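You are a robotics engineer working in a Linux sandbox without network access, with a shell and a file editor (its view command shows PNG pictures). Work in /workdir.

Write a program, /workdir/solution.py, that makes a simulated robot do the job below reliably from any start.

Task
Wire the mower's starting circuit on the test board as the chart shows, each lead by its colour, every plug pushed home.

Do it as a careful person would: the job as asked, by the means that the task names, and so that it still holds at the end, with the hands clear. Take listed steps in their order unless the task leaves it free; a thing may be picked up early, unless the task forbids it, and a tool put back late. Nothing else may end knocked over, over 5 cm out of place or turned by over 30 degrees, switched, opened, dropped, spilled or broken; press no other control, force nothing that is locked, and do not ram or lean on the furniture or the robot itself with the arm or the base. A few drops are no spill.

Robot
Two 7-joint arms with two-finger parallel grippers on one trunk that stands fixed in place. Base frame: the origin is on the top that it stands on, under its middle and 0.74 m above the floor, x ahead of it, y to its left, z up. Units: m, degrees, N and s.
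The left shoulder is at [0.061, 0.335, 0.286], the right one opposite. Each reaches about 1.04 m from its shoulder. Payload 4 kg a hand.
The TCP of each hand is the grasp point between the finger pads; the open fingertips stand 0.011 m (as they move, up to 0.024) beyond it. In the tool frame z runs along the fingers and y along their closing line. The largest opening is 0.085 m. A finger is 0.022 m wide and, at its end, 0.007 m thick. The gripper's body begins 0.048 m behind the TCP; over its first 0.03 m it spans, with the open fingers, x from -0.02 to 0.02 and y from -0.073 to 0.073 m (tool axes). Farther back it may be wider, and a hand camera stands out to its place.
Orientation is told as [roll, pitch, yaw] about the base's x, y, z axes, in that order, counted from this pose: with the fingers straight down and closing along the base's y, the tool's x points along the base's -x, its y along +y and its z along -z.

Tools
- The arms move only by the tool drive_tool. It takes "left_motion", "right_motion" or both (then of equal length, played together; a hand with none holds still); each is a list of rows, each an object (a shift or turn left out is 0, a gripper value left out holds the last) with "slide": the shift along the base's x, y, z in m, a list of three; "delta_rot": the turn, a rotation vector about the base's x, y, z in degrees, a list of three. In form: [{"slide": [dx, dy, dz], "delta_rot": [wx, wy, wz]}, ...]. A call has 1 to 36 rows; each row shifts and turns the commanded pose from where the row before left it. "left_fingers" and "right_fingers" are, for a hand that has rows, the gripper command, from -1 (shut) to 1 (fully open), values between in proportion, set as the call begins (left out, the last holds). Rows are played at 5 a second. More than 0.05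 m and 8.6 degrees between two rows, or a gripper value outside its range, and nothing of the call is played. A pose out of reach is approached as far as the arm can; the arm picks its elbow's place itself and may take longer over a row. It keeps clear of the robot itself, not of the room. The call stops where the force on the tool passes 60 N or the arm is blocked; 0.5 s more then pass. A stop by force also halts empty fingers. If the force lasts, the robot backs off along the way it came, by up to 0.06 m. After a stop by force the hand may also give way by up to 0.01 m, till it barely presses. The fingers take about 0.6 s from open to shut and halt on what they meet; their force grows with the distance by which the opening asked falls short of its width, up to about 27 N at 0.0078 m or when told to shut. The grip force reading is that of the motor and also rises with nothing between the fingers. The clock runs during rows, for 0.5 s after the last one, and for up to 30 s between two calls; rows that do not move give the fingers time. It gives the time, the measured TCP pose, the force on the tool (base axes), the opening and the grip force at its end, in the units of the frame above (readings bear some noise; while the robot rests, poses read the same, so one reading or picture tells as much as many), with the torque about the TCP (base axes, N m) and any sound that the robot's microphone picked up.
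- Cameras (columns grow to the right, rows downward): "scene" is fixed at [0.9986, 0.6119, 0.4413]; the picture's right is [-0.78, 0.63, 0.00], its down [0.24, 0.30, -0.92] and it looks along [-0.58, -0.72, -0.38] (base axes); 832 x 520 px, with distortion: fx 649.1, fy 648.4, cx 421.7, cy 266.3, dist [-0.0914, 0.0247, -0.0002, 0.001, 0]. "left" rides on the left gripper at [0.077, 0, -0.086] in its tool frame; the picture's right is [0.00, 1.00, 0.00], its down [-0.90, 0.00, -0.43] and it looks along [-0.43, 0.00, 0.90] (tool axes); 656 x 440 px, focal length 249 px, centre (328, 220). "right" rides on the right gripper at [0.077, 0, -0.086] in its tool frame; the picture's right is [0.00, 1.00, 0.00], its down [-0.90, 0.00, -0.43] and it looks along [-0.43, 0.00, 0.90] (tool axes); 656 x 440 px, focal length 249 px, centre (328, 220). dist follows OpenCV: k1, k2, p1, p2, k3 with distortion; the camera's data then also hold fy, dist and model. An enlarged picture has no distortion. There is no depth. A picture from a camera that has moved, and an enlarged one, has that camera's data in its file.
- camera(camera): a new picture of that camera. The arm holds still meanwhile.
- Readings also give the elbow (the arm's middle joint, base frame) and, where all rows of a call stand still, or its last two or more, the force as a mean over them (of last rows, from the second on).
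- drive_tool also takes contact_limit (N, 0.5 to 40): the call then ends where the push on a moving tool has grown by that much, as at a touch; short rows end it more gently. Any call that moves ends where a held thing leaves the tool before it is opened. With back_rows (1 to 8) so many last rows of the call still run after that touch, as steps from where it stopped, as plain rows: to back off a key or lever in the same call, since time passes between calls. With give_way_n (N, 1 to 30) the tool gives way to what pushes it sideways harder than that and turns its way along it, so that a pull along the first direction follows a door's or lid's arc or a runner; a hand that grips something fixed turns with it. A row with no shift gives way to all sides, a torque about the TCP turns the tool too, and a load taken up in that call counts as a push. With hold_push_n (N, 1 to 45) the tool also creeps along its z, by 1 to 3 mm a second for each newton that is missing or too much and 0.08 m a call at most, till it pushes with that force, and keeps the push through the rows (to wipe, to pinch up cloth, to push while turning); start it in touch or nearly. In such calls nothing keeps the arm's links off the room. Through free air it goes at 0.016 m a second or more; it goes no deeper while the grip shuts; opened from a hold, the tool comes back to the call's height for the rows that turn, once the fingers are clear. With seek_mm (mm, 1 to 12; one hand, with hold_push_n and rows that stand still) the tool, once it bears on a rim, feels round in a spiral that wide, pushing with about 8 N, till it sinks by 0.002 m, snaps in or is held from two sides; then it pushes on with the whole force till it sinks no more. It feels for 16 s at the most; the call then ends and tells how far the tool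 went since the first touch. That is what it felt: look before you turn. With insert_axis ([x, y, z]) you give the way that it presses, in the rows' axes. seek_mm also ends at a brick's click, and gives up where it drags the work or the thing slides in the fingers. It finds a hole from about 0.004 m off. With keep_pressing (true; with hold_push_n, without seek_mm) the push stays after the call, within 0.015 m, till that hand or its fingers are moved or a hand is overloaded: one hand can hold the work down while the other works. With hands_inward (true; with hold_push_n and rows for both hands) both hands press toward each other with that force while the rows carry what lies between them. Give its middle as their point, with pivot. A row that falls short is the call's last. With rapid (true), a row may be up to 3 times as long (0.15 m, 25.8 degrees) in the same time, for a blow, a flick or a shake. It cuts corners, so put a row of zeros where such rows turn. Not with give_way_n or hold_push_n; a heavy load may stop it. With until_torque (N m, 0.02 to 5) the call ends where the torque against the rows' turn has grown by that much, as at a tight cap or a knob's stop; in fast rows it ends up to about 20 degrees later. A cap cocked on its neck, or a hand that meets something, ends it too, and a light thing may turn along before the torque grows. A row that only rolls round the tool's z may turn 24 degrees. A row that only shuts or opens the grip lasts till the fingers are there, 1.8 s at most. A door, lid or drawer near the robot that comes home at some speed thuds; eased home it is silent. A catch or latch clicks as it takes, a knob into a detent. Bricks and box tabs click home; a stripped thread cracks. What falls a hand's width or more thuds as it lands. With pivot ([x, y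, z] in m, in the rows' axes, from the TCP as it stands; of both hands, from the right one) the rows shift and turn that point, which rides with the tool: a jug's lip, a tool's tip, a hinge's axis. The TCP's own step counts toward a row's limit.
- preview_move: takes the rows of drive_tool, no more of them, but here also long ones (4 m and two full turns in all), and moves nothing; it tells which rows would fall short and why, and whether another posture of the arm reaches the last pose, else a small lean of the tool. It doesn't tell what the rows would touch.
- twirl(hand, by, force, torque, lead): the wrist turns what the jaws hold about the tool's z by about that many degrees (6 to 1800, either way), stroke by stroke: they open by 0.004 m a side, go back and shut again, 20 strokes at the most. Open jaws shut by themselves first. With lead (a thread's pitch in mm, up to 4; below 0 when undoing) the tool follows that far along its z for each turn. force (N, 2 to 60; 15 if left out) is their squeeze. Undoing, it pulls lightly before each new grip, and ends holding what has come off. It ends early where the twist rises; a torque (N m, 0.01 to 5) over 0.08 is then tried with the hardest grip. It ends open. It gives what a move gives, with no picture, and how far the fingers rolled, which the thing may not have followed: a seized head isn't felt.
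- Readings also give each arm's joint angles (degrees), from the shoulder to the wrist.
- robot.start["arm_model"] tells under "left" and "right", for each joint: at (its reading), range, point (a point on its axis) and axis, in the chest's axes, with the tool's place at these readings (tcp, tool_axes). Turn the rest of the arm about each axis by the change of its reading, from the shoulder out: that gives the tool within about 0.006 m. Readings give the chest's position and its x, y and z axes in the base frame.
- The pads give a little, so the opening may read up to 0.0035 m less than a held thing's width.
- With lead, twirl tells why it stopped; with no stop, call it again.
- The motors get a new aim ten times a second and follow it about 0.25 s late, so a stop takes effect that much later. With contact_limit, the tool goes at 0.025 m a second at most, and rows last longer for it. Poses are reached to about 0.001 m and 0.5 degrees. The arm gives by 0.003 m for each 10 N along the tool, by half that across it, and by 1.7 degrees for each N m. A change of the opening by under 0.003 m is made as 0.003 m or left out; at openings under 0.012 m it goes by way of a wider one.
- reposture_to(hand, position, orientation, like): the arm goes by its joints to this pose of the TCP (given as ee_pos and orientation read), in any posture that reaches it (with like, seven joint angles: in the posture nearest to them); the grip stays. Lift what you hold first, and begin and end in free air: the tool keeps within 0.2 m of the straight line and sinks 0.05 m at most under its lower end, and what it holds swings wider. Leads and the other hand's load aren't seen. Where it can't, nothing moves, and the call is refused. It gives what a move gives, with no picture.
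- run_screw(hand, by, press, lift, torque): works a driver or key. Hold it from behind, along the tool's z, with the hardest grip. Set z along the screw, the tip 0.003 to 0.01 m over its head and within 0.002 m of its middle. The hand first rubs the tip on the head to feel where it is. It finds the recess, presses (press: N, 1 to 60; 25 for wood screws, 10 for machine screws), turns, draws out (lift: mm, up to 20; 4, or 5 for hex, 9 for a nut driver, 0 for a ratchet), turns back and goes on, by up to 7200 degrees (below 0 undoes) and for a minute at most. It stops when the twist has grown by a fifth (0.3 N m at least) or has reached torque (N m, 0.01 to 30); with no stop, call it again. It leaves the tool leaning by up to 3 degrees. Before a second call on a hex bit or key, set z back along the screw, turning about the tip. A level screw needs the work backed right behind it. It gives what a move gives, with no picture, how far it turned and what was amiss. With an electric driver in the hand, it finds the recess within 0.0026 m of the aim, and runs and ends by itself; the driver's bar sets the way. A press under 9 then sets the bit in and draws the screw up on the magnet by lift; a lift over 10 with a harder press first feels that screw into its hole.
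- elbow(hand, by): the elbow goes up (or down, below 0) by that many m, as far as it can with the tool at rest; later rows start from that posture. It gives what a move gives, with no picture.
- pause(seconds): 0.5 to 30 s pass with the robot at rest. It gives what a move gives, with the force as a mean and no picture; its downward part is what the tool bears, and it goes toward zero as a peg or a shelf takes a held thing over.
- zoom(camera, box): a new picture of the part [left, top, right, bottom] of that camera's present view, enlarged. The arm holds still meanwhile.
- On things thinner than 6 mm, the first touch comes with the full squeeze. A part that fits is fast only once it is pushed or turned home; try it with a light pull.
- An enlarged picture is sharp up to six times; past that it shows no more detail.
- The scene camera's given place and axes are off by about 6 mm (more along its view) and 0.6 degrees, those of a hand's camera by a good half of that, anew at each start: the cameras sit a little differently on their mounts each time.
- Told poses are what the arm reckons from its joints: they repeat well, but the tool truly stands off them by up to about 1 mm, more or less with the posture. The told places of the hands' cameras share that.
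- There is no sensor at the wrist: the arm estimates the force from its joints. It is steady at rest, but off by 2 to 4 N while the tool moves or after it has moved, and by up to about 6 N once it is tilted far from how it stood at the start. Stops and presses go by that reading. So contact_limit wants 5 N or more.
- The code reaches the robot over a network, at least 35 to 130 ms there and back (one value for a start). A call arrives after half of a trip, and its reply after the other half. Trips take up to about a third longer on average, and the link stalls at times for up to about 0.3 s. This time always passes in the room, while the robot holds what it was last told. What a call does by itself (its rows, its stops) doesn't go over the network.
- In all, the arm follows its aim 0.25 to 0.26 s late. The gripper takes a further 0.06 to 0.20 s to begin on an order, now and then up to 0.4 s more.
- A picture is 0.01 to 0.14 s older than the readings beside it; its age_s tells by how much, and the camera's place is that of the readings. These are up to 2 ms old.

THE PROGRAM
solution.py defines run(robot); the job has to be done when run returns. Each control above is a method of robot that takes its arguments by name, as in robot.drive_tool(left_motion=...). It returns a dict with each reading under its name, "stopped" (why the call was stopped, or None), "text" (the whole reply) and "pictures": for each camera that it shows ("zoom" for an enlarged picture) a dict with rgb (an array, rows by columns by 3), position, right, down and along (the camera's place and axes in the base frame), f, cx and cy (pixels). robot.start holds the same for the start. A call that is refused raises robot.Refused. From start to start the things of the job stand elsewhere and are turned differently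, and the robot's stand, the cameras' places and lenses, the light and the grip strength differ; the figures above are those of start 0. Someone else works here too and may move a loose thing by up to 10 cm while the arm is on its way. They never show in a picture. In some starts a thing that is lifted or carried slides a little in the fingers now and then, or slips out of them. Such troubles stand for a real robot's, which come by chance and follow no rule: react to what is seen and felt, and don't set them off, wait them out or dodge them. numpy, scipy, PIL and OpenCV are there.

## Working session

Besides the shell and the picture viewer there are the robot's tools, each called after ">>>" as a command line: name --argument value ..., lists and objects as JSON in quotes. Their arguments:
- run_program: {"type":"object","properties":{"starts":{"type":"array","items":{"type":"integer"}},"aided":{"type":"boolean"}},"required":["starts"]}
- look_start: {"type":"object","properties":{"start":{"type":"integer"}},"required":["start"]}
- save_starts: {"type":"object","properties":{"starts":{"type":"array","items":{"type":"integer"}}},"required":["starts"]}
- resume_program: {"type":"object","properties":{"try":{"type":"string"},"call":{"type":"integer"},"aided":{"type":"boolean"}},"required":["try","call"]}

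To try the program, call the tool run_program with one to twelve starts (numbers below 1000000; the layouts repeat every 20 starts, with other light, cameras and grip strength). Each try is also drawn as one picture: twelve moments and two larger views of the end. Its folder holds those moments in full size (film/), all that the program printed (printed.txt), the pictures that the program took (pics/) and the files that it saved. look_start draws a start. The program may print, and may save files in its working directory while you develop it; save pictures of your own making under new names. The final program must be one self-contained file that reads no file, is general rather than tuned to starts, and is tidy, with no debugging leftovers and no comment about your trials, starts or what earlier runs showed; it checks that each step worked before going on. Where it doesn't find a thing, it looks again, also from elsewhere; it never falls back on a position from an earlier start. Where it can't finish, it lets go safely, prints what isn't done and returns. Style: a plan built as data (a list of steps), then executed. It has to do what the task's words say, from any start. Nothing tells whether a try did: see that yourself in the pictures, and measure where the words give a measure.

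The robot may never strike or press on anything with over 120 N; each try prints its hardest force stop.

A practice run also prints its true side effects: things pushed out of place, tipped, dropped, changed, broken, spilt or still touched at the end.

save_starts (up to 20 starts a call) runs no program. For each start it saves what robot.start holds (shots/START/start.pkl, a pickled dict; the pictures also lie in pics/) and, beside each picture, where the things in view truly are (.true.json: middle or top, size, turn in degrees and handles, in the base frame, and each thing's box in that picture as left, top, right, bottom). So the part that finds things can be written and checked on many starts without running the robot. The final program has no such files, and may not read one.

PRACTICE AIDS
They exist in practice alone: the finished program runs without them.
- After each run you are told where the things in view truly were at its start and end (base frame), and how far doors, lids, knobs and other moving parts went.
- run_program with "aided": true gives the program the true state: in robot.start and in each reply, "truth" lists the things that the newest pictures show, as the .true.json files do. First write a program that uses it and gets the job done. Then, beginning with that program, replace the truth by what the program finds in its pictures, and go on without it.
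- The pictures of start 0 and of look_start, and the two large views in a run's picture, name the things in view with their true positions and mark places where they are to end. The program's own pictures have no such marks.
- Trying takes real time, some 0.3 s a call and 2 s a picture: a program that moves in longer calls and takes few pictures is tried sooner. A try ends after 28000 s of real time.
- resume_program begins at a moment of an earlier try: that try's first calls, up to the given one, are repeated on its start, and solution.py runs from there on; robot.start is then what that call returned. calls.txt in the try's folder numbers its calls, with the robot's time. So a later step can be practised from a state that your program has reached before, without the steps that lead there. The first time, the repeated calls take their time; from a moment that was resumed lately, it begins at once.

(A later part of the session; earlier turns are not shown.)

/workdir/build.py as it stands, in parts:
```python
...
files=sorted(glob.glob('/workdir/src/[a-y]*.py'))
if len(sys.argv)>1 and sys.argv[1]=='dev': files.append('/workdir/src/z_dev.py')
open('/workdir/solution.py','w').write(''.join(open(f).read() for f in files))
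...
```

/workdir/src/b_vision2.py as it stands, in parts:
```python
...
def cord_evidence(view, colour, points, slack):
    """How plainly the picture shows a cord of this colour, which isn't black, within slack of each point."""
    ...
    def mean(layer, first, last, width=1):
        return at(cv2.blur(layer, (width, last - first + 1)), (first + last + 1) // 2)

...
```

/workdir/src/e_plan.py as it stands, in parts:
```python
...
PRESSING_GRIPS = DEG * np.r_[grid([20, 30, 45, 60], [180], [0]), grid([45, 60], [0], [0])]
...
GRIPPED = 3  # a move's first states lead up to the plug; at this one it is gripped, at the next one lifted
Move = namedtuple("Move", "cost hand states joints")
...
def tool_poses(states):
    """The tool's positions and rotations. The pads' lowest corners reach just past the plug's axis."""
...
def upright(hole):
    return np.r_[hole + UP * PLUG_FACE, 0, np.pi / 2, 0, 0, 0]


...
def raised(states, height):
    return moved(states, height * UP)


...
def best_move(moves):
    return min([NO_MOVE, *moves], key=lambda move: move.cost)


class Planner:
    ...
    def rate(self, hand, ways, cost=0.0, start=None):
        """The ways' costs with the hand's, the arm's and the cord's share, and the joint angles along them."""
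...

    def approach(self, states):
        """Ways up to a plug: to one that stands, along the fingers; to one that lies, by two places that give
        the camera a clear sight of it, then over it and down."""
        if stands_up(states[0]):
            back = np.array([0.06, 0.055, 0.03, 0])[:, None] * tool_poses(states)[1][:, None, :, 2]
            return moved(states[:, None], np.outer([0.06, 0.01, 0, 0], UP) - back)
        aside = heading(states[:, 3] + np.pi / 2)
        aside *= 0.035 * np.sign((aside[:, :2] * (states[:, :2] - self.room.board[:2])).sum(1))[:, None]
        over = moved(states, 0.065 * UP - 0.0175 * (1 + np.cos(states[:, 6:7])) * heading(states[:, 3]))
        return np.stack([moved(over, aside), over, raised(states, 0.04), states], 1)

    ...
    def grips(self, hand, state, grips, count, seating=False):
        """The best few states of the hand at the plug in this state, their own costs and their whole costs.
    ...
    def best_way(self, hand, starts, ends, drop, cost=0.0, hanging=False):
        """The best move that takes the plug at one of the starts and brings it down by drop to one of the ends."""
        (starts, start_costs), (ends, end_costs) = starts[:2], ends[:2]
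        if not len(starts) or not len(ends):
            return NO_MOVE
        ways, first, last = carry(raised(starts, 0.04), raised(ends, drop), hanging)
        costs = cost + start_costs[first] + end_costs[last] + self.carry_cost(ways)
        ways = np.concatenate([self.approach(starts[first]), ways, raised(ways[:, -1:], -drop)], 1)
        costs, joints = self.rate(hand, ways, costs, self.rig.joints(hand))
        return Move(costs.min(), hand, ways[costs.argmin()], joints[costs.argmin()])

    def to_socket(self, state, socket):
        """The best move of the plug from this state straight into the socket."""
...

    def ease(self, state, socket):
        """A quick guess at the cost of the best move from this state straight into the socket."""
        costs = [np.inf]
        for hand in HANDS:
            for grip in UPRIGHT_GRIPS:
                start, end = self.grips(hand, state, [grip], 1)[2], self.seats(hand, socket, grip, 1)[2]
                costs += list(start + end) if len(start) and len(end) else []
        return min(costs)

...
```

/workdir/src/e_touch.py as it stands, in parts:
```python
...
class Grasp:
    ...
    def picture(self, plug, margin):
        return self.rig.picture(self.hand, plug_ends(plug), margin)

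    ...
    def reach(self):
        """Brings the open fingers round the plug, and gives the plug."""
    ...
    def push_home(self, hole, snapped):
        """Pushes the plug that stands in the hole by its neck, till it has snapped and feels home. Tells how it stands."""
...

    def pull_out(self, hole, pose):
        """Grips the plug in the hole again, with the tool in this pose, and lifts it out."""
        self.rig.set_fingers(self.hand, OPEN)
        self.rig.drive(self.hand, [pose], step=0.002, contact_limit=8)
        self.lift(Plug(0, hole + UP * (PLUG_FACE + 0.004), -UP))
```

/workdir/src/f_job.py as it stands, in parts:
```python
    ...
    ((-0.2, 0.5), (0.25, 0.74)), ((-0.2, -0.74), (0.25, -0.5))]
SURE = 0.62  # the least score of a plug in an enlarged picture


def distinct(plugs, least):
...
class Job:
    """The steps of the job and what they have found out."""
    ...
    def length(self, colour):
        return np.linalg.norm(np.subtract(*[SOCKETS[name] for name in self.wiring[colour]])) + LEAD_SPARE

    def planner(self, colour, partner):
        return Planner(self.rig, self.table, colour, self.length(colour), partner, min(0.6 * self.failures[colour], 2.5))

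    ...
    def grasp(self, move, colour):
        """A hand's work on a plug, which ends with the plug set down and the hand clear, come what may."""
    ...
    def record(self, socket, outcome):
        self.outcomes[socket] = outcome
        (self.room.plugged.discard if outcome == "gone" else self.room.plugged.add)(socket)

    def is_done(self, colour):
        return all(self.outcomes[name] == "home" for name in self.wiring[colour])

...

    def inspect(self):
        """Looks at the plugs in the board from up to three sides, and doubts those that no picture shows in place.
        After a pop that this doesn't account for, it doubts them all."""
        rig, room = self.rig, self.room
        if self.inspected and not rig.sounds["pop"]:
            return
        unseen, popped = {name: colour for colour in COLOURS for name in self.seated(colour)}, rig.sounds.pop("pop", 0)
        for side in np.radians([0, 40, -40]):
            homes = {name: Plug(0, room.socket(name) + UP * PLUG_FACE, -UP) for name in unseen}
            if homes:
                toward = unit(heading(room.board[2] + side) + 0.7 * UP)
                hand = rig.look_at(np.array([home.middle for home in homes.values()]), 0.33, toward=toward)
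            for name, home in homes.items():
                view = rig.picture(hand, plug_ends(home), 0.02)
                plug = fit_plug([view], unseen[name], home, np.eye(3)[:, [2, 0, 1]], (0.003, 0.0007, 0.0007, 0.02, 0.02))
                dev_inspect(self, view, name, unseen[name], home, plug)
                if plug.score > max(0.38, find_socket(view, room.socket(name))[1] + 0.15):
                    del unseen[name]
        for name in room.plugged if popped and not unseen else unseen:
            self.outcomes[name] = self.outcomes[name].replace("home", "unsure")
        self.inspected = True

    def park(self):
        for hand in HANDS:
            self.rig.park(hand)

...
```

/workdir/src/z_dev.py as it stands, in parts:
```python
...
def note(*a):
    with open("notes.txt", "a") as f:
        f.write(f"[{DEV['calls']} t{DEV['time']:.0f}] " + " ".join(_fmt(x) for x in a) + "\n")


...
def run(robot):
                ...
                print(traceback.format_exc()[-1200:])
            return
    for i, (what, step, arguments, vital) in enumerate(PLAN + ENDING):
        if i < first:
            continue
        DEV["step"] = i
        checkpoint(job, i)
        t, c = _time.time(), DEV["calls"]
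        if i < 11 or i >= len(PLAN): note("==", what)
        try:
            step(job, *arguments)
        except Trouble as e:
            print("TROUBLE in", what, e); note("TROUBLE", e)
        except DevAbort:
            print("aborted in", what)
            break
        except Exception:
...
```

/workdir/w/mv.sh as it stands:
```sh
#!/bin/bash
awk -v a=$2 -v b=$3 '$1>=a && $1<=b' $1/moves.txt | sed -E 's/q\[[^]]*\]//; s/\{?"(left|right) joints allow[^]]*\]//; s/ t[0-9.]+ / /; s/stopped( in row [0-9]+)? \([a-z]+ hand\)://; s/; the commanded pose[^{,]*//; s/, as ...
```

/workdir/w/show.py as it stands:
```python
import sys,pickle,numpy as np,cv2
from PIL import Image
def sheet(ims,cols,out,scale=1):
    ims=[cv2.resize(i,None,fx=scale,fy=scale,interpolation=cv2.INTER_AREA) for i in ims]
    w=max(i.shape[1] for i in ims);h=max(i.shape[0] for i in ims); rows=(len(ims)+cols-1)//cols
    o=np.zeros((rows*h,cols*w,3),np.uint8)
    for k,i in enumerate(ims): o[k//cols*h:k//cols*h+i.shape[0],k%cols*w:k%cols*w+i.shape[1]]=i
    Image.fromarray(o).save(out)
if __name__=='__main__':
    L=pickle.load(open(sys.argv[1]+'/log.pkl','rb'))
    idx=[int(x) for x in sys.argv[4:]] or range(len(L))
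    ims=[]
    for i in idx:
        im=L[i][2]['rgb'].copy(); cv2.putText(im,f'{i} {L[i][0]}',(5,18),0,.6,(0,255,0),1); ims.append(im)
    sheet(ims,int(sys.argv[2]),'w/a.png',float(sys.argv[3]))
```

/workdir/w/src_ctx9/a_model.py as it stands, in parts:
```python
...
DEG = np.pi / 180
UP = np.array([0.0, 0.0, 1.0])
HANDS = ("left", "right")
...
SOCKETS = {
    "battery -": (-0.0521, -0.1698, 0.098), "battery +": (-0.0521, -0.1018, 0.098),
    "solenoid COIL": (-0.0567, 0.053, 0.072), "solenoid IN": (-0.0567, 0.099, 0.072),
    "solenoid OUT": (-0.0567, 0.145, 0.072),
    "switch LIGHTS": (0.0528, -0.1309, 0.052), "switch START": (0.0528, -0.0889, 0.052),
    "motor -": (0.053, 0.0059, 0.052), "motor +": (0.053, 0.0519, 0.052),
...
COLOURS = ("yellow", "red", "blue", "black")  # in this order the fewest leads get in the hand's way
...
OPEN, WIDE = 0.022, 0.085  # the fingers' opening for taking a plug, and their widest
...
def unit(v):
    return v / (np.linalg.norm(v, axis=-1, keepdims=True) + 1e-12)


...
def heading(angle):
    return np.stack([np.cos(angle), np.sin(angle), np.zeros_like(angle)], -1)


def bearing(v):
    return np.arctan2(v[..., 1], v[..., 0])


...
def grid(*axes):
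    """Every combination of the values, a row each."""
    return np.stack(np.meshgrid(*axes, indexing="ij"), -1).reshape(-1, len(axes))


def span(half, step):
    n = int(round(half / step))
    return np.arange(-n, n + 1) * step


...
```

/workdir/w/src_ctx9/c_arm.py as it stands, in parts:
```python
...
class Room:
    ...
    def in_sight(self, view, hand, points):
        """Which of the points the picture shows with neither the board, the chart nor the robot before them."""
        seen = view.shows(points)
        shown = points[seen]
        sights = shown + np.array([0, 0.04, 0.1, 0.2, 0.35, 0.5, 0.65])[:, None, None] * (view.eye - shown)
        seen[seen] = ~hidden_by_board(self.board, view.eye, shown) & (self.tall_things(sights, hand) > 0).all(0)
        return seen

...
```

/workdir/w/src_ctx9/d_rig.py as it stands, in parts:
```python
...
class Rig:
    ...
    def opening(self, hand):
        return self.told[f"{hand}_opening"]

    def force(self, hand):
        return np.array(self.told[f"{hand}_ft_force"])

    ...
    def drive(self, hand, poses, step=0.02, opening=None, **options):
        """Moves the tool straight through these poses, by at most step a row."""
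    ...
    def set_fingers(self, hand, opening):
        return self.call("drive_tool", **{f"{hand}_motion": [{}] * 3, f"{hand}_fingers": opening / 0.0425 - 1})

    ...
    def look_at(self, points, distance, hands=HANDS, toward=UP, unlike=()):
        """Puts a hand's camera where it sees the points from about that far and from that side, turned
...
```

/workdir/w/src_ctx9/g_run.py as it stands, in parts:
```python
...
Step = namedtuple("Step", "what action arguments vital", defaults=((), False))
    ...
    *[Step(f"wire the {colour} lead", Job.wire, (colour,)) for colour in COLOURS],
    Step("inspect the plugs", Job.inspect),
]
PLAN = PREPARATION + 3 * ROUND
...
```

View /workdir/w/a.png

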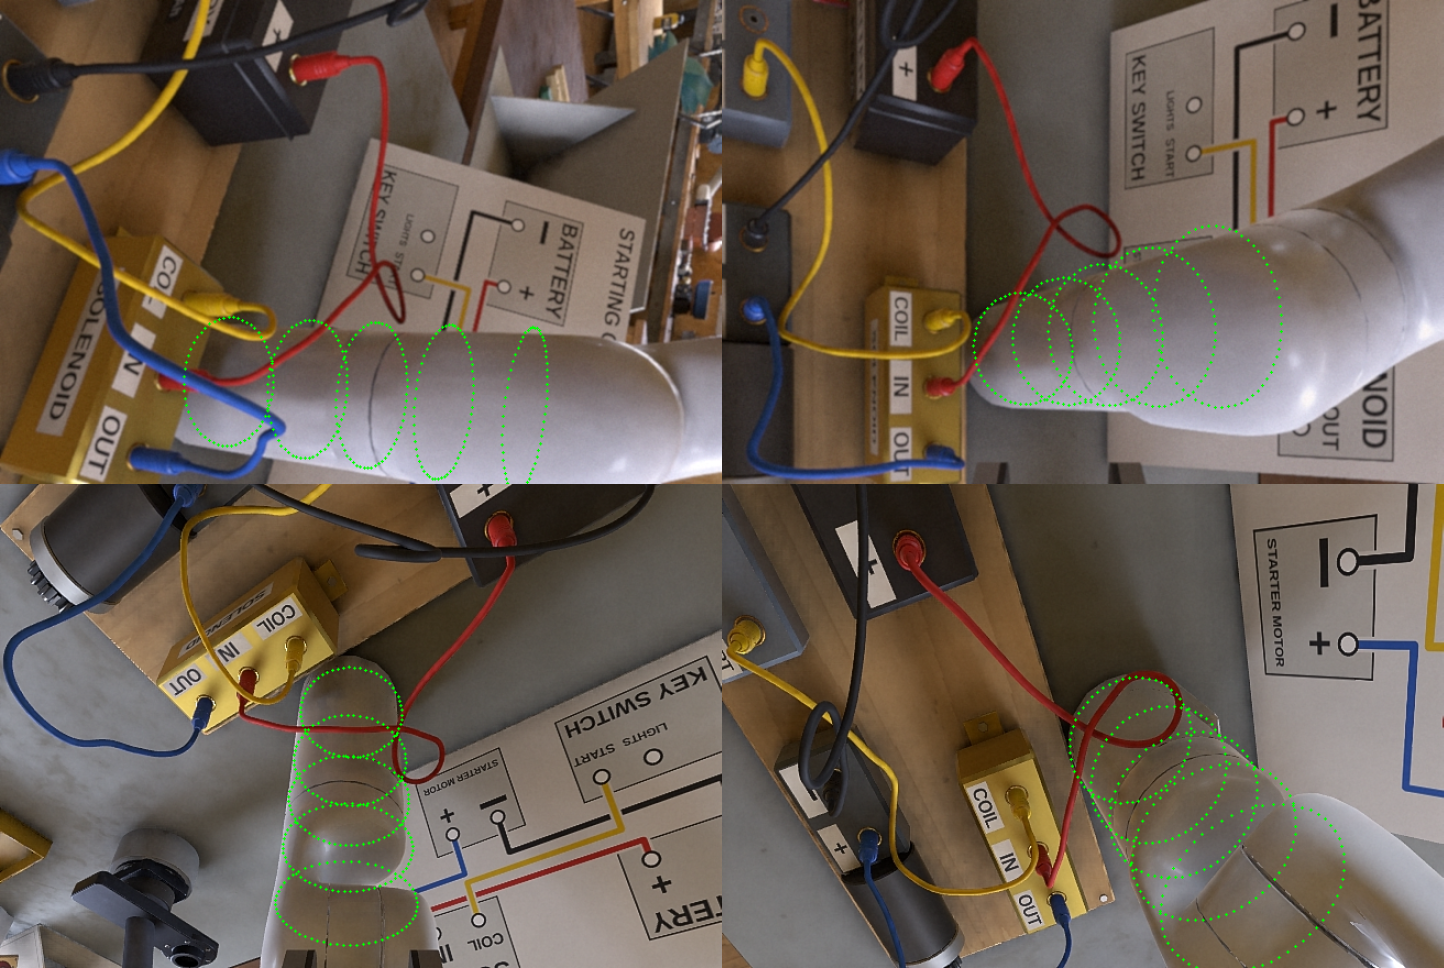

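```bash
cd /workdir; python3 - <<'E'
p='src/e_plan.py'; s=open(p).read()
old='''    def ease(self, state, socket):'''
new='''    def to_turn(self, socket, turn):
        """The best move of an empty hand that turns the plug in this socket by that much and draws back."""
        moves = []
        for hand in HANDS:
            states = self.grips(hand, raised(upright(self.room.socket(socket)), 0.003), PRESSING_GRIPS, 80)[0]
            if len(states):
                turning = states[:, None] + np.outer(np.linspace(0, turn, 4)[1:], np.eye(8)[3])
                ways = np.concatenate([self.approach(states), turning, self.approach(turning[:, -1])[:, GRIPPED - 1::-1]], 1)
                moves.append(self.pick(hand, ways, np.zeros(len(ways))))
        return best_move(moves)

    def ease(self, state, socket):'''
s=s.replace(old,new)
s=s.replace('''        costs, joints = self.rate(hand, ways, costs, self.rig.joints(hand))
        return Move(costs.min(), hand, ways[costs.argmin()], joints[costs.argmin()])

    def to_socket''','''        return self.pick(hand, ways, costs)

    def to_socket''')
s=s.replace('''                costs, joints = self.rate(hand, ways, costs, self.rig.joints(hand))
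                moves.append(Move(costs.min(), hand, ways[costs.argmin()], joints[costs.argmin()]))
''','''                moves.append(self.pick(hand, ways, costs))
''')
s=s.replace('''    def approach(self, states):''','''    def pick(self, hand, ways, costs):
        """The best of these ways, which have these costs so far, as a move."""
        costs, joints = self.rate(hand, ways, costs, self.rig.joints(hand))
        return Move(costs.min(), hand, ways[costs.argmin()], joints[costs.argmin()])

    def approach(self, states):''')
open(p,'w').write(s)

p='src/e_touch.py'; s=open(p).read()
s=s.replace('''    def pull_out(self, hole, pose):''','''    def twist(self):
        """Turns the standing plug as the move says, with a new grip for each stretch, so that no side load builds up."""
        for state in self.move.states[GRIPPED + 1:-GRIPPED]:
            self.rig.set_fingers(self.hand, 0.0)
            self.rig.drive(self.hand, [tool_poses(state)], contact_limit=15)
            note("twist", self.rig.opening(self.hand), self.rig.force(self.hand))
            self.rig.set_fingers(self.hand, OPEN)

    def pull_out(self, hole, pose):''')
open(p,'w').write(s)

p='src/f_job.py'; s=open(p).read()
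s=s.replace('''    def inspect(self):''','''    # ---- finishing ----

    def cords_near(self, foot, colours):
        """Looks from all round at an arm's column. Gives, for the cords that come near it, the nearest point."""
        rig, room = self.rig, self.room
        front = bearing(min((room.socket(name) - foot for name in SOCKETS), key=np.linalg.norm))
        radius, angle, height = grid(np.arange(0.052, CORD_ROOM, 0.003), span(120 * DEG, 2 * DEG), np.arange(0.02, 0.27, 0.002)).T
        points = foot + radius[:, None] * heading(front + angle) + height[:, None] * UP
        least, sights = np.full((len(colours), len(points)), np.inf), 0
        for side in np.radians([75, 25, -25, -75]):
            facing = foot + CORD_ROOM * heading(front + side + span(1.2, 0.6))[:, None] + np.outer([0.08, 0.15, 0.22], UP)
            try:
                hand = rig.look_at(facing.reshape(-1, 3), 0.28, toward=unit(heading(front + side) + 0.8 * UP))
            except Trouble:
                continue
            view = rig.picture(hand, facing.reshape(-1, 3), 0.03)
            seen = room.in_sight(view, hand, points)
            least = np.minimum(least, [np.where(seen, cord_evidence(view, colour, points, 0.0015), np.inf) for colour in colours])
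            sights = sights + seen
        found = (least > 0.25) & (sights >= 3)
        note("near", {c: (radius[row].min().round(3), int(row.sum()), points[row][0].round(3)) for c, row in zip(colours, found) if row.any()}, (sights >= 3).mean())
        return {colour: points[row][0] for colour, row in zip(colours, found) if row.any()}

    def dress(self, hand):
        """Where a cord leans on this arm's column, swings it away by turning its plugs in their sockets."""
        room, foot = self.room, self.rig.arms[hand].shoulder * [1, 1, 0]
        colours = [colour for colour in COLOURS if colour != "black" and self.is_done(colour) and self.length(colour) > sum(
            np.linalg.norm(room.socket(name)[:2] - foot[:2]) - CORD_ROOM + 0.035 for name in self.wiring[colour])]
        for attempt in range(6 * bool(colours and not self.inspected)):
            near = [colour for colour in self.cords_near(foot, colours) if self.is_done(colour)]
            if not near:
                return
            for colour in near:
                self.swing(colour, foot, attempt // 2)

    def swing(self, colour, foot, choice):
        """Turns one of the lead's plugs so that its cord swings away from this place. choice counts the plugs
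        from the handier one on."""
        moves = []
        for socket, mate in (self.wiring[colour], self.wiring[colour][::-1]):
            hole = self.room.socket(socket)
            turn = -75 * DEG * np.sign(np.cross(self.room.socket(mate) - hole, foot - hole)[2])
            self.record(socket, "gone")
            moves.append((self.planner(colour, None).to_turn(socket, turn), socket))
            self.record(socket, "home")
        moves.sort(key=lambda pair: pair[0].cost)
        note("swing", [(round(m.cost, 1), n) for m, n in moves])
        move, socket = moves[choice % 2 if moves[1][0].cost < 5 else 0]
        self.room.plugged.discard(socket)
        outcome = "unsure"
        try:
            with self.grasp(move, colour) as grasp:
                grasp.reach()
                grasp.twist()
                outcome = grasp.push_home(self.room.socket(socket), True)
        finally:
            self.record(socket, outcome)

    def inspect(self):''')
s=s.replace('''SURE = 0.62  # the least score of a plug in an enlarged picture
''','''SURE = 0.62  # the least score of a plug in an enlarged picture
CORD_ROOM = 0.068  # how far a cord has to keep from the axis of an arm's column
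''')
open(p,'w').write(s)
p='src/g_run.py'; s=open(p).read()
s=s.replace('''    Step("inspect the plugs", Job.inspect),''','''    *[Step(f"keep the cords off the {hand} arm", Job.dress, (hand,)) for hand in HANDS],
    Step("inspect the plugs", Job.inspect),''')
open(p,'w').write(s)
p='src/z_dev.py'; s=open(p).read()
s=s.replace("if i < 11 or i >= len(PLAN)","if i < 13 or i >= len(PLAN)")
open(p,'w').write(s)
E
ls runs/025_start416/state_* runs/025_start418/state_* | tr '\n' ' '; grep "== " runs/025_start41[68]/notes.txt | tail -24 | cut -c1-90
cat > exp.py <<'E'
job.inspected=False
job.dress("left"); job.dress("right"); job.inspect(); job.park(); print(job.outcomes)
E
echo /workdir/runs/025_start416/state_630.pkl > resume.txt; python3 build.py dev
```

```text
runs/025_start416/state_0.pkl runs/025_start416/state_135.pkl runs/025_start416/state_2.pkl runs/025_start416/state_203.pkl runs/025_start416/state_23.pkl runs/025_start416/state_268.pkl runs/025_start416/state_346.pkl runs/025_start416/state_39.pkl runs/025_start416/state_404.pkl runs/025_start416/state_418.pkl runs/025_start416/state_441.pkl runs/025_start416/state_451.pkl runs/025_start416/state_503.pkl runs/025_start416/state_53.pkl runs/025_start416/state_560.pkl runs/025_start416/state_616.pkl runs/025_start416/state_627.pkl runs/025_start416/state_630.pkl runs/025_start416/state_79.pkl runs/025_start416/state_9.pkl runs/025_start418/state_0.pkl runs/025_start418/state_148.pkl runs/025_start418/state_2.pkl runs/025_start418/state_217.pkl runs/025_start418/state_278.pkl runs/025_start418/state_335.pkl runs/025_start418/state_35.pkl runs/025_start418/state_403.pkl runs/025_start418/state_478.pkl runs/025_start418/state_49.pkl runs/025_start418/state_539.pkl runs/025_start418/state_598.pkl runs/025_start418/state_609.pkl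 runs/025_start418/state_612.pkl runs/025_start418/state_64.pkl runs/025_start418/state_9.pkl runs/025_start418/state_95.pkl runs/025_start416/notes.txt:[9 t22] == read the chart
runs/025_start416/notes.txt:[23 t52] == calibrate the left camera
runs/025_start416/notes.txt:[39 t86] == calibrate the right camera
runs/025_start416/notes.txt:[53 t122] == survey the table
runs/025_start416/notes.txt:[79 t156] == wire the yellow lead
runs/025_start416/notes.txt:[203 t368] == wire the red lead
runs/025_start416/notes.txt:[346 t582] == wire the blue lead
runs/025_start416/notes.txt:[503 t842] == wire the black lead
runs/025_start416/notes.txt:[616 t1020] == inspect the plugs
runs/025_start416/notes.txt:[627 t1029] == park the hands
runs/025_start416/notes.txt:[630 t1038] == report
runs/025_start418/notes.txt:[0 t0] == raise the hands
runs/025_start418/notes.txt:[2 t2] == find the board
runs/025_start418/notes.txt:[9 t21] == read the chart
runs/025_start418/notes.txt:[35 t77] == calibrate the left camera
runs/025_start418/notes.txt:[49 t105] == calibrate the right camera
runs/025_start418/notes.txt:[64 t141] == survey the table
runs/025_start418/notes.txt:[95 t177] == wire the yellow lead
runs/025_start418/notes.txt:[217 t379] == wire the red lead
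runs/025_start418/notes.txt:[335 t560] == wire the blue lead
runs/025_start418/notes.txt:[478 t776] == wire the black lead
runs/025_start418/notes.txt:[598 t958] == inspect the plugs
runs/025_start418/notes.txt:[609 t967] == park the hands
runs/025_start418/notes.txt:[612 t975] == report
```

>>> resume_program --try "025_start416" --call 630 --aided true

```text
start 416: the program ran to its end; ended at 1172 s after 79 calls; force stops 0; side effects: none; picture: runs/030_start416/film.png
truly, at the start (base frame, m): red lead middle [0.1, -0.816, 0.003]; red plug middle [0.224, -0.827, 0.006], turned 96.0 degrees; red plug middle [0.219, -0.779, 0.006], turned 96.0 degrees; blue lead middle [0.25, -0.163, 0.003]; blue plug middle [0.356, -0.18, 0.006], turned 100.0 degrees; blue plug middle [0.347, -0.133, 0.006], turned 100.0 degrees; black lead middle [0.159, -0.652, 0.003]; black plug middle [0.277, -0.69, 0.006], turned 80.0 degrees; black plug middle [0.286, -0.643, 0.006], turned 80.0 degrees; yellow lead middle [0.2, -0.027, 0.003]; yellow plug middle [0.312, -0.07, 0.006], turned 80.0 degrees; yellow plug middle [0.32, -0.023, 0.006], turned 80.0 degrees; rusty rewind spring middle [0.332, 0.19, 0.006], turned 90.0 degrees; yellow scrap tray middle [0.142, 0.16, 0.014], turned 90.0 degrees; wiring chart middle [-0.141, -0.439, 0.133], turned 90.0 degrees
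truly, at the end (base frame, m): red lead middle [0.145, -0.41, 0.123]; red plug middle [0.161, -0.501, 0.109], turned -43.0 degrees; red plug middle [0.156, -0.3, 0.083], turned -106.0 degrees; blue lead middle [0.23, -0.281, 0.161]; blue plug middle [0.156, -0.254, 0.083], turned 15.0 degrees; blue plug middle [0.266, -0.347, 0.063], turned 35.0 degrees; black lead middle [0.213, -0.506, 0.133]; black plug middle [0.266, -0.393, 0.063], turned 16.0 degrees; black plug middle [0.161, -0.569, 0.109], turned 103.0 degrees; yellow lead middle [0.223, -0.379, 0.099]; yellow plug middle [0.156, -0.346, 0.083], turned 52.0 degrees; yellow plug middle [0.266, -0.488, 0.064], turned -149.0 degrees
{'battery -': 'home', 'battery +': 'home', 'solenoid COIL': 'home', 'solenoid IN': 'home', 'solenoid OUT': 'home', 'switch LIGHTS': 'gone', 'switch START': 'home', 'motor -': 'home', 'motor +': 'home'}
```

```bash
cd /workdir; grep -vE "settle|inspect " runs/030_start416/notes.txt | cut -c1-200; python3 w/dev.py runs/030_start416 4 0.62 cords_near; cat > exp.py <<'E'
job.inspected=False
job.dress("left"); job.dress("right"); job.inspect(); job.park(); print(job.outcomes)
E
echo /workdir/runs/025_start418/state_612.pkl > resume.txt
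```

```text
[640 t1057] near {'red': (0.058, 124, array([ 0.072, -0.387,  0.154]))} 0.4571
[640 t1057] swing [(0.8, 'battery +'), (inf, 'solenoid IN')]
[640 t1057] move right 0.8 [0.161, -0.501, 0.116, 45.0, 90.0, 30.0, 180.0, 0.0] [0.206, -0.527, 0.206, -30.0, 90.0, 30.0, 180.0, 0.0]
[646 t1071] twist 0.0121 [-0.1 -1.   1.7]
[649 t1076] twist 0.0121 [1.9 1.5 0.5]
[652 t1080] twist 0.0121 [-0.8  0.7  1.2]
[657 t1087]    pinch 0.0077
[668 t1108] near {'red': (0.052, 119, array([ 0.075, -0.38 ,  0.074]))} 0.5265
[668 t1108] swing [(0.8, 'battery +'), (inf, 'solenoid IN')]
[668 t1108] move right 0.8 [0.161, -0.501, 0.116, 45.0, 90.0, 30.0, 180.0, 0.0] [0.206, -0.527, 0.206, -30.0, 90.0, 30.0, 180.0, 0.0]
[674 t1122] twist 0.0115 [-1.1  0.4  0.3]
[677 t1127] twist 0.0115 [-0.1  2.6  4.7]
[680 t1132] twist 0.0115 [2.2 3.6 2.4]
[686 t1140]    pinch 0.0077
[697 t1161] near {} 0.5277
```

View /workdir/w/a.png

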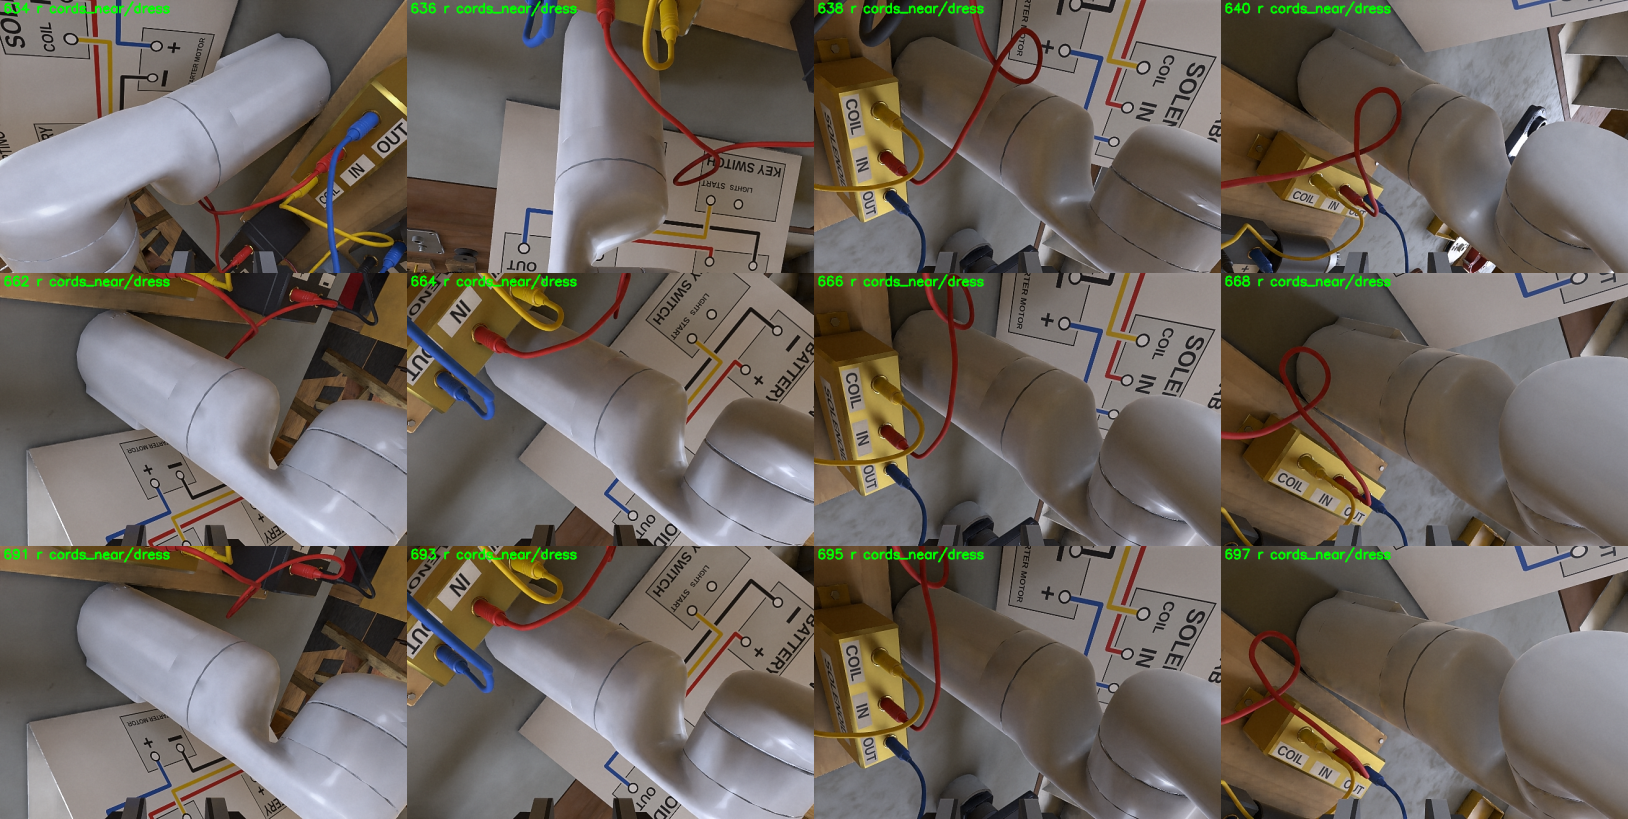

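>>> resume_program --try "025_start418" --call 612 --aided true

```text
start 418: the program ran to its end; ended at 1330 s after 198 calls; force stops 0; side effects: none; picture: runs/031_start418/film.png
truly, at the start (base frame, m): red lead middle [0.199, -0.845, 0.001]; red plug middle [0.32, -0.812, 0.006], turned 117.0 degrees; red plug middle [0.299, -0.77, 0.006], turned 117.0 degrees; blue lead middle [0.261, -0.095, 0.003]; blue plug middle [0.359, -0.136, 0.006], turned 81.0 degrees; blue plug middle [0.366, -0.088, 0.006], turned 81.0 degrees; black lead middle [0.202, -0.655, 0.003]; black plug middle [0.316, -0.704, 0.006], turned 74.0 degrees; black plug middle [0.329, -0.658, 0.006], turned 74.0 degrees; yellow lead middle [0.191, 0.058, 0.003]; yellow plug middle [0.291, 0.006, 0.006], turned 61.0 degrees; yellow plug middle [0.314, 0.048, 0.006], turned 61.0 degrees
truly, at the end (base frame, m): red lead middle [0.124, -0.4, 0.136]; red plug middle [0.163, -0.5, 0.109], turned 59.0 degrees; red plug middle [0.156, -0.3, 0.083], turned -94.0 degrees; blue lead middle [0.215, -0.301, 0.153]; blue plug middle [0.156, -0.254, 0.083], turned 87.0 degrees; blue plug middle [0.266, -0.347, 0.063], turned -130.0 degrees; black lead middle [0.208, -0.512, 0.14]; black plug middle [0.266, -0.393, 0.063], turned 19.0 degrees; black plug middle [0.161, -0.569, 0.109], turned 103.0 degrees; yellow lead middle [0.173, -0.446, 0.122]; yellow plug middle [0.266, -0.488, 0.063], turned -19.0 degrees; yellow plug middle [0.156, -0.346, 0.083], turned 55.0 degrees
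{'battery -': 'unsure', 'battery +': 'unsure', 'solenoid COIL': 'unsure', 'solenoid IN': 'unsure', 'solenoid OUT': 'unsure', 'switch LIGHTS': 'gone', 'switch START': 'unsure', 'motor -': 'unsure', 'motor +': 'unsure'}
```

```bash
cd /workdir; grep -vE "settle" runs/031_start418/notes.txt | cut -c1-170; grep -E "heard|stopped" runs/031_start418/moves.txt | cut -c1-150; python3 w/dev.py runs/031_start418 6 0.42 cords_near
```

```text
[623 t994] near {'red': (0.058, 119, array([ 0.074, -0.386,  0.174]))} 0.4653
[623 t994] swing [(0.9, 'battery +'), (inf, 'solenoid IN')]
[623 t994] move right 0.9 [0.161, -0.501, 0.116, 45.0, 90.0, 30.0, 180.0, 0.0] [0.206, -0.527, 0.206, -30.0, 90.0, 30.0, 180.0, 0.0]
[629 t1008] twist 0.012 [ 0.9  4.8 -0.3]
[632 t1012] twist 0.012 [ 1.5  0.4 -0.9]
[635 t1016] twist 0.012 [ 1.4 -0.6  1.6]
[639 t1023]    pinch 0.0064
[641 t1031] SHAKE False None
[657 t1059] near {'red': (0.052, 354, array([ 0.071, -0.381,  0.094]))} 0.5273
[657 t1059] swing [(0.8, 'battery +'), (inf, 'solenoid IN')]
[657 t1059] move right 0.8 [0.161, -0.501, 0.116, 45.0, 90.0, 30.0, 180.0, 0.0] [0.206, -0.527, 0.206, -30.0, 90.0, 30.0, 180.0, 0.0]
[663 t1072] twist 0.012 [0.8 4.3 0.9]
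[666 t1077] twist 0.012 [ 0.6  6.1 -1.2]
[669 t1081] twist 0.012 [ 2.4  9.6 -0.9]
[675 t1090]    pinch 0.0072
[688 t1114] near {'red': (0.052, 335, array([ 0.071, -0.381,  0.096]))} 0.5264
[688 t1114] swing [(0.8, 'battery +'), (inf, 'solenoid IN')]
[688 t1114] move right 0.8 [0.161, -0.501, 0.116, 45.0, 90.0, 30.0, 180.0, 0.0] [0.206, -0.527, 0.206, -30.0, 90.0, 30.0, 180.0, 0.0]
[694 t1128] twist 0.012 [3.8 5.  0.1]
[697 t1133] twist 0.012 [ 1.4  1.4 -1. ]
[700 t1137] twist 0.012 [ 4.7  5.  -1.4]
[705 t1144]    pinch 0.0072
[718 t1170] near {'red': (0.052, 323, array([ 0.071, -0.381,  0.098]))} 0.5289
[718 t1170] swing [(0.8, 'battery +'), (inf, 'solenoid IN')]
[718 t1170] move right 0.8 [0.161, -0.501, 0.116, 45.0, 90.0, 30.0, 180.0, 0.0] [0.206, -0.527, 0.206, -30.0, 90.0, 30.0, 180.0, 0.0]
[724 t1183] twist 0.012 [0.9 2.5 0.9]
[727 t1187] twist 0.012 [0.3 7.3 0.5]
[730 t1192] twist 0.012 [ 2.9 11.3 -2.1]
[736 t1200]    pinch 0.0072
[748 t1224] near {'red': (0.052, 321, array([ 0.08 , -0.378,  0.108]))} 0.5288
[748 t1224] swing [(0.8, 'battery +'), (inf, 'solenoid IN')]
[748 t1224] move right 0.8 [0.161, -0.501, 0.116, 45.0, 90.0, 30.0, 180.0, 0.0] [0.206, -0.527, 0.206, -30.0, 90.0, 30.0, 180.0, 0.0]
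[754 t1237] twist 0.012 [-0.6  0.6  2.8]
[757 t1241] twist 0.012 [ 2.1  6.9 -0.7]
[760 t1246] twist 0.012 [ 1.2 11.  -2.2]
[766 t1254]    pinch 0.0072
[778 t1278] near {'red': (0.052, 327, array([ 0.08 , -0.378,  0.108]))} 0.5268
[778 t1278] swing [(0.8, 'battery +'), (inf, 'solenoid IN')]
[778 t1278] move right 0.8 [0.161, -0.501, 0.116, 45.0, 90.0, 30.0, 180.0, 0.0] [0.206, -0.527, 0.206, -30.0, 90.0, 30.0, 180.0, 0.0]
[784 t1291] twist 0.0116 [ 1.1 -0.1 -0.6]
[787 t1295] twist 0.012 [-1.   5.5 -1. ]
[790 t1300] twist 0.012 [ 2.2 10.2 -2.6]
[796 t1308]    pinch 0.0072
[801 t1323] inspect switch START 0.73 [-0.9  0.9  0.8] socket 0.23 true [ 0. -0.  0.]
[802 t1323] inspect solenoid COIL 0.62 [0.2 1.  2.4] socket 0.09 true [-0.  0.  0.]
[803 t1323] inspect battery + 0.68 [ 0.1  1.2 -0.5] socket 0.16 true [2. 1. 0.]
[804 t1323] inspect solenoid IN 0.64 [-0.5  0.5  2.3] socket 0.04 true [0. 0. 0.]
[805 t1323] inspect solenoid OUT 0.69 [-0.2  0.5  2.2] socket 0.19 true [0. 0. 0.]
[806 t1323] inspect motor + 0.73 [0.8 0.8 3.3] socket 0.24 true [ 0. -0.  0.]
[807 t1323] inspect battery - 0.59 [-0.5  0.7 -0.1] socket 0.23 true [-0. -0.  0.]
[808 t1323] inspect motor - 0.47 [ 0.   0.9 -0.6] socket 0.21 true [ 0. -0.  0.]
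640 t1025.1 drive right [0.1708, -0.5071, 0.1516] [-0.1, 60.5, -30.2] F[0.5, 2.3, -1.8] op 0.0216 0.1 q[-17.6, 52.0, 39.0, 104.2, -3.5, 88.7, -147.6] 
697 t1132.7 drive right [0.1838, -0.501, 0.1283] [0.8, 59.8, -4.5] F[1.4, 1.4, -1.0] op 0.012 28.6 q[-3.5, 52.0, 35.4, 109.6, 3.2, 77.8, -146.1]  stop
```

View /workdir/w/a.png

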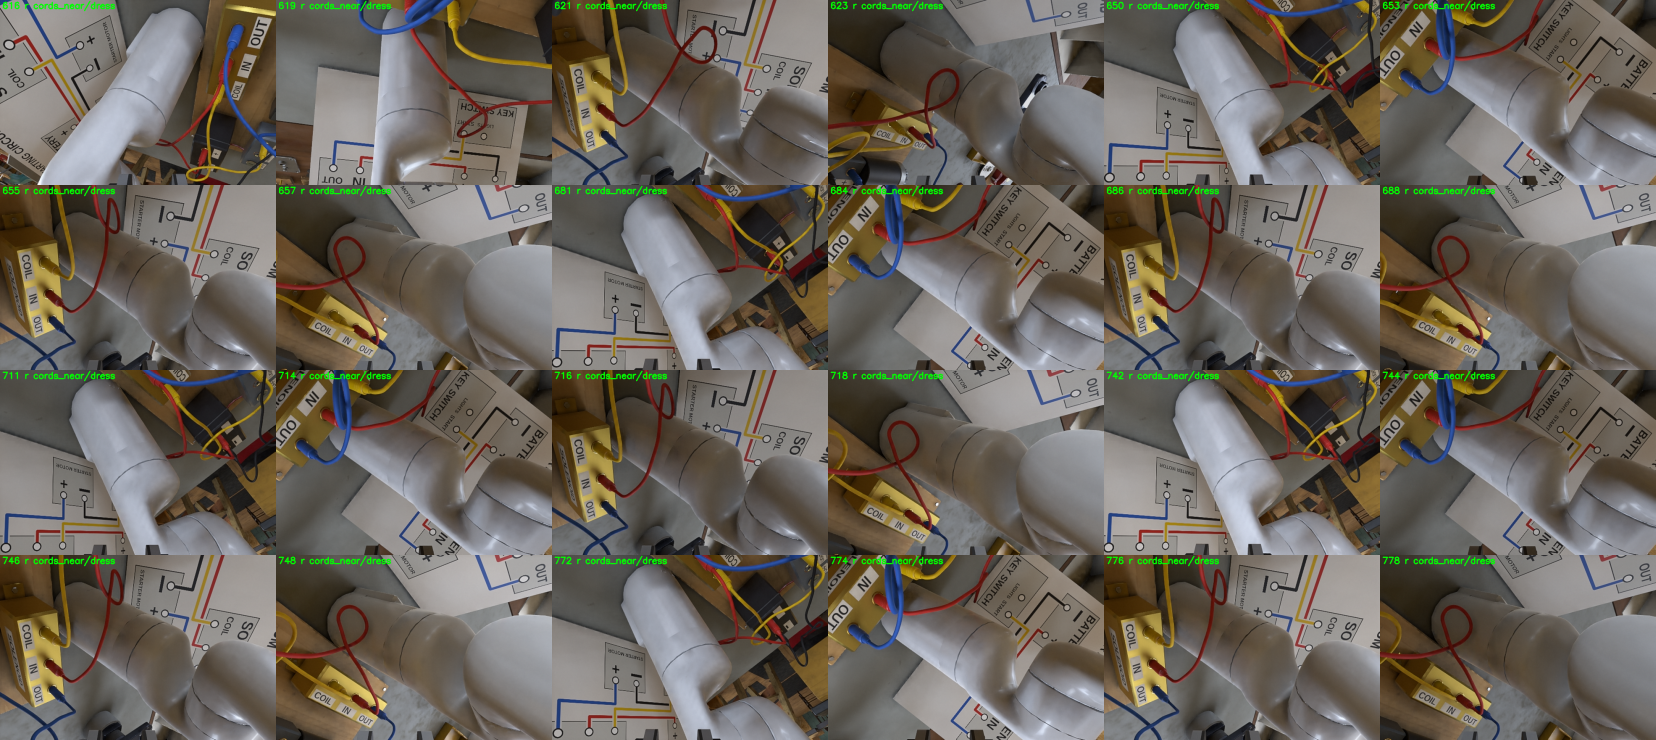

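```bash
cd /workdir; w/mv.sh runs/031_start418 624 648 200; grep -E "^(640|697) " runs/031_start418/moves.txt | cut -c150-500; echo; w/mv.sh runs/030_start416 641 659 120; grep -c pop runs/02[3-8]*/moves.txt
```

```text
624 repos right [0.1541, -0.4653, 0.246] [45.7, 30.4, 51.8] F[-0.2, 0.9, -1.3] op 0.0224 0.1  [-1.  0. -1. -0.  0.  0. -0.]  
625 repos right [0.2128, -0.449, 0.2189] [0.1, 60.0, 44.8] F[-2.0, -0.2, 0.7] op 0.0224 0.2  [-0. -0. -1.  0.  0. -0. -0.]  
626 drive right [0.1942, -0.4673, 0.1431] [0.1, 60.1, 45.2] F[-0.1, 1.1, 0.5] op 0.0224 0.0    }
627 drive right [0.1764, -0.486, 0.1284] [0.0, 60.0, 45.2] F[0.5, 2.1, -1.3] op 0.0224 0.2    }
628 drive right [0.1762, -0.4859, 0.1286] [0.1, 60.1, 45.2] F[-0.3, 2.8, 0.0] op 0.012 27.9    }
629 drive right [0.1813, -0.4931, 0.1285] [-0.2, 59.9, 19.7] F[0.9, 4.8, -0.3] op 0.012 29.3    }
630 drive right [0.1811, -0.4941, 0.1285] [-0.2, 59.9, 19.7] F[0.2, 2.1, -0.4] op 0.0216 0.1    }
631 drive right [0.181, -0.494, 0.1287] [-0.4, 59.9, 19.6] F[-0.1, 1.1, 0.8] op 0.012 28.5    }
632 drive right [0.1829, -0.5031, 0.1287] [0.2, 59.6, -4.9] F[1.5, 0.4, -0.9] op 0.012 28.9    }
633 drive right [0.183, -0.503, 0.1286] [-0.2, 60.1, -5.2] F[0.2, 0.5, -1.9] op 0.0216 0.0    }
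634 drive right [0.1824, -0.5032, 0.1288] [-0.5, 60.2, -5.4] F[-2.2, -0.4, 1.2] op 0.012 29.2    }
635 drive right [0.1801, -0.5118, 0.1289] [-0.1, 59.5, -29.8] F[1.4, -0.6, 1.6] op 0.012 28.7    }
636 drive right [0.1795, -0.5114, 0.1279] [0.6, 59.8, -29.6] F[1.2, 0.3, -1.9] op 0.0216 0.1    }
637 drive right [0.1796, -0.5114, 0.128] [0.6, 59.8, -29.6] F[1.2, 0.4, -1.9] op 0.0216 0.1    }
638 drive right [0.1718, -0.5069, 0.147] [0.6, 59.8, -29.6] F[-0.3, 0.9, -1.9] op 0.0216 0.3    }
639 drive right [0.1711, -0.5071, 0.1504] [0.2, 60.2, -29.9] F[-2.0, -2.6, 8.6] op 0.0064 28.5    }
640 drive right [0.1708, -0.5071, 0.1516] [-0.1, 60.5, -30.2] F[0.5, 2.3, -1.8] op 0.0216 0.1    , 'heard': 'pop'}
641 drive right [0.2242, -0.5371, 0.2415] [0.4, 59.5, -29.6] F[0.6, -0.7, -3.6] op 0.0216 0.1    }
642 drive right [0.2242, -0.5369, 0.2412] [0.5, 59.5, -29.6] F[0.6, -0.7, -3.6] op 0.0216 0.0    }
643 drive right [0.2069, -0.527, 0.2535] [0.1, -0.1, -29.9] F[-0.7, 0.0, -1.4] op 0.0216 0.0    }
644 drive right [0.2069, -0.527, 0.2534] [0.1, -0.1, -29.9] F[-0.6, 0.0, -1.5] op 0.0852 0.1    }
645 drive right [0.2062, -0.5267, 0.3136] [0.0, -0.1, -29.9] F[-1.4, 1.2, -1.3] op 0.0852 0.1    }
646 drive right [0.2064, -0.5266, 0.3134] [-0.2, 0.2, -29.9] F[-2.0, 0.4, -2.3] op 0.0224 0.0    }
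647 repos right [0.2696, -0.3677, 0.3057] [7.6, 13.5, 52.1] F[-0.1, -1.2, -1.1] op 0.0224 0.1  [-2. -0. -1.  0. -0. -0. -0.]  
648 repos right [0.2128, -0.2274, 0.2958] [30.3, 1.9, 133.7] F[-1.1, -0.5, -0.4] op 0.0224 0.1  [-1. -0. -0.  0.  0. -0.  0.]  
   {"right joints allow a turn about the tool's z of": [100.0, -360.0], 'heard': 'pop'}
pped in row 4 (right hand): the force on the tool changed by as much as was asked; the commanded pose now lies on the row's line, as far along as the tool got {"right joints allow a turn about the tool's z of": [110.0, -360.0], 'stopped in row 4 (right hand)': "the force on the tool changed by as much as was asked; the commanded pose now lies on the

641 repos right [0.1527, -0.4661, 0.2444] [45.7, 30.3, 51.5] F[0.9, 0.2, 0.3] op 0.0223 0.0  [-0. -0. -1. -0.  0.  0. -0
642 repos right [0.2125, -0.4486, 0.2183] [0.1, 60.1, 45.2] F[-0.1, -2.3, -0.6] op 0.0223 0.1  [-0. -0. -0.  0.  0. -0. 
643 drive right [0.1934, -0.4676, 0.1438] [0.1, 60.0, 44.9] F[0.4, 0.1, 1.5] op 0.0223 0.1    }
644 drive right [0.1755, -0.4862, 0.1288] [0.0, 59.9, 44.9] F[0.7, -1.3, -0.4] op 0.0223 0.1    }
645 drive right [0.1755, -0.4862, 0.1289] [0.0, 59.9, 44.9] F[0.2, -2.1, -0.2] op 0.0121 41.7    }
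646 drive right [0.1808, -0.4933, 0.1287] [0.0, 60.3, 20.3] F[-0.1, -1.0, 1.7] op 0.0121 41.5    }
647 drive right [0.1811, -0.4935, 0.1282] [0.2, 60.0, 20.3] F[1.8, -1.7, -1.6] op 0.0223 0.0    }
648 drive right [0.1811, -0.4936, 0.1282] [0.2, 60.0, 20.3] F[1.8, -2.5, -1.7] op 0.0121 42.0    }
649 drive right [0.1823, -0.5027, 0.1283] [0.0, 60.0, -5.2] F[1.9, 1.5, 0.5] op 0.0121 41.9    }
650 drive right [0.1813, -0.503, 0.1284] [0.0, 59.9, -5.1] F[0.8, 1.4, -1.6] op 0.0223 0.0    }
651 drive right [0.1813, -0.503, 0.1284] [0.0, 59.9, -5.1] F[0.7, 0.9, -1.4] op 0.0121 41.8    }
652 drive right [0.1788, -0.5116, 0.1284] [0.1, 60.1, -29.7] F[-0.8, 0.7, 1.2] op 0.0121 41.7    }
653 drive right [0.179, -0.5115, 0.1284] [0.1, 60.1, -29.7] F[1.8, 0.5, 1.2] op 0.022 0.1    }
654 drive right [0.179, -0.5115, 0.1284] [0.1, 60.1, -29.7] F[2.0, 0.4, 1.3] op 0.022 0.2    }
655 drive right [0.1722, -0.5078, 0.1473] [0.1, 60.1, -29.7] F[1.0, -1.6, -0.3] op 0.022 0.0    }
656 drive right [0.1716, -0.5069, 0.1469] [0.0, 60.1, -29.7] F[0.4, -1.3, 0.5] op 0.022 0.1    }
657 drive right [0.1715, -0.5069, 0.1474] [0.0, 60.2, -29.7] F[-0.9, -1.0, 3.2] op 0.0077 41.6    }
658 drive right [0.1717, -0.5072, 0.1463] [0.0, 60.2, -29.7] F[1.1, 0.2, 1.4] op 0.022 0.1    }
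659 drive right [0.2239, -0.5369, 0.2414] [-0.1, 60.1, -29.7] F[1.8, 0.3, -1.2] op 0.022 0.1    }
runs/023_start400/moves.txt:0
runs/023_start401/moves.txt:0
runs/023_start402/moves.txt:1
runs/023_start403/moves.txt:0
runs/023_start407/moves.txt:1
runs/023_start408/moves.txt:1
runs/023_start409/moves.txt:1
runs/023_start412/moves.txt:1
runs/024_start401/moves.txt:0
runs/025_start413/moves.txt:0
runs/025_start414/moves.txt:2
runs/025_start415/moves.txt:1
runs/025_start416/moves.txt:0
runs/025_start418/moves.txt:0
runs/025_start419/moves.txt:1
runs/026_start416/moves.txt:0
runs/027_start416/moves.txt:0
runs/028_start414/moves.txt:2
```

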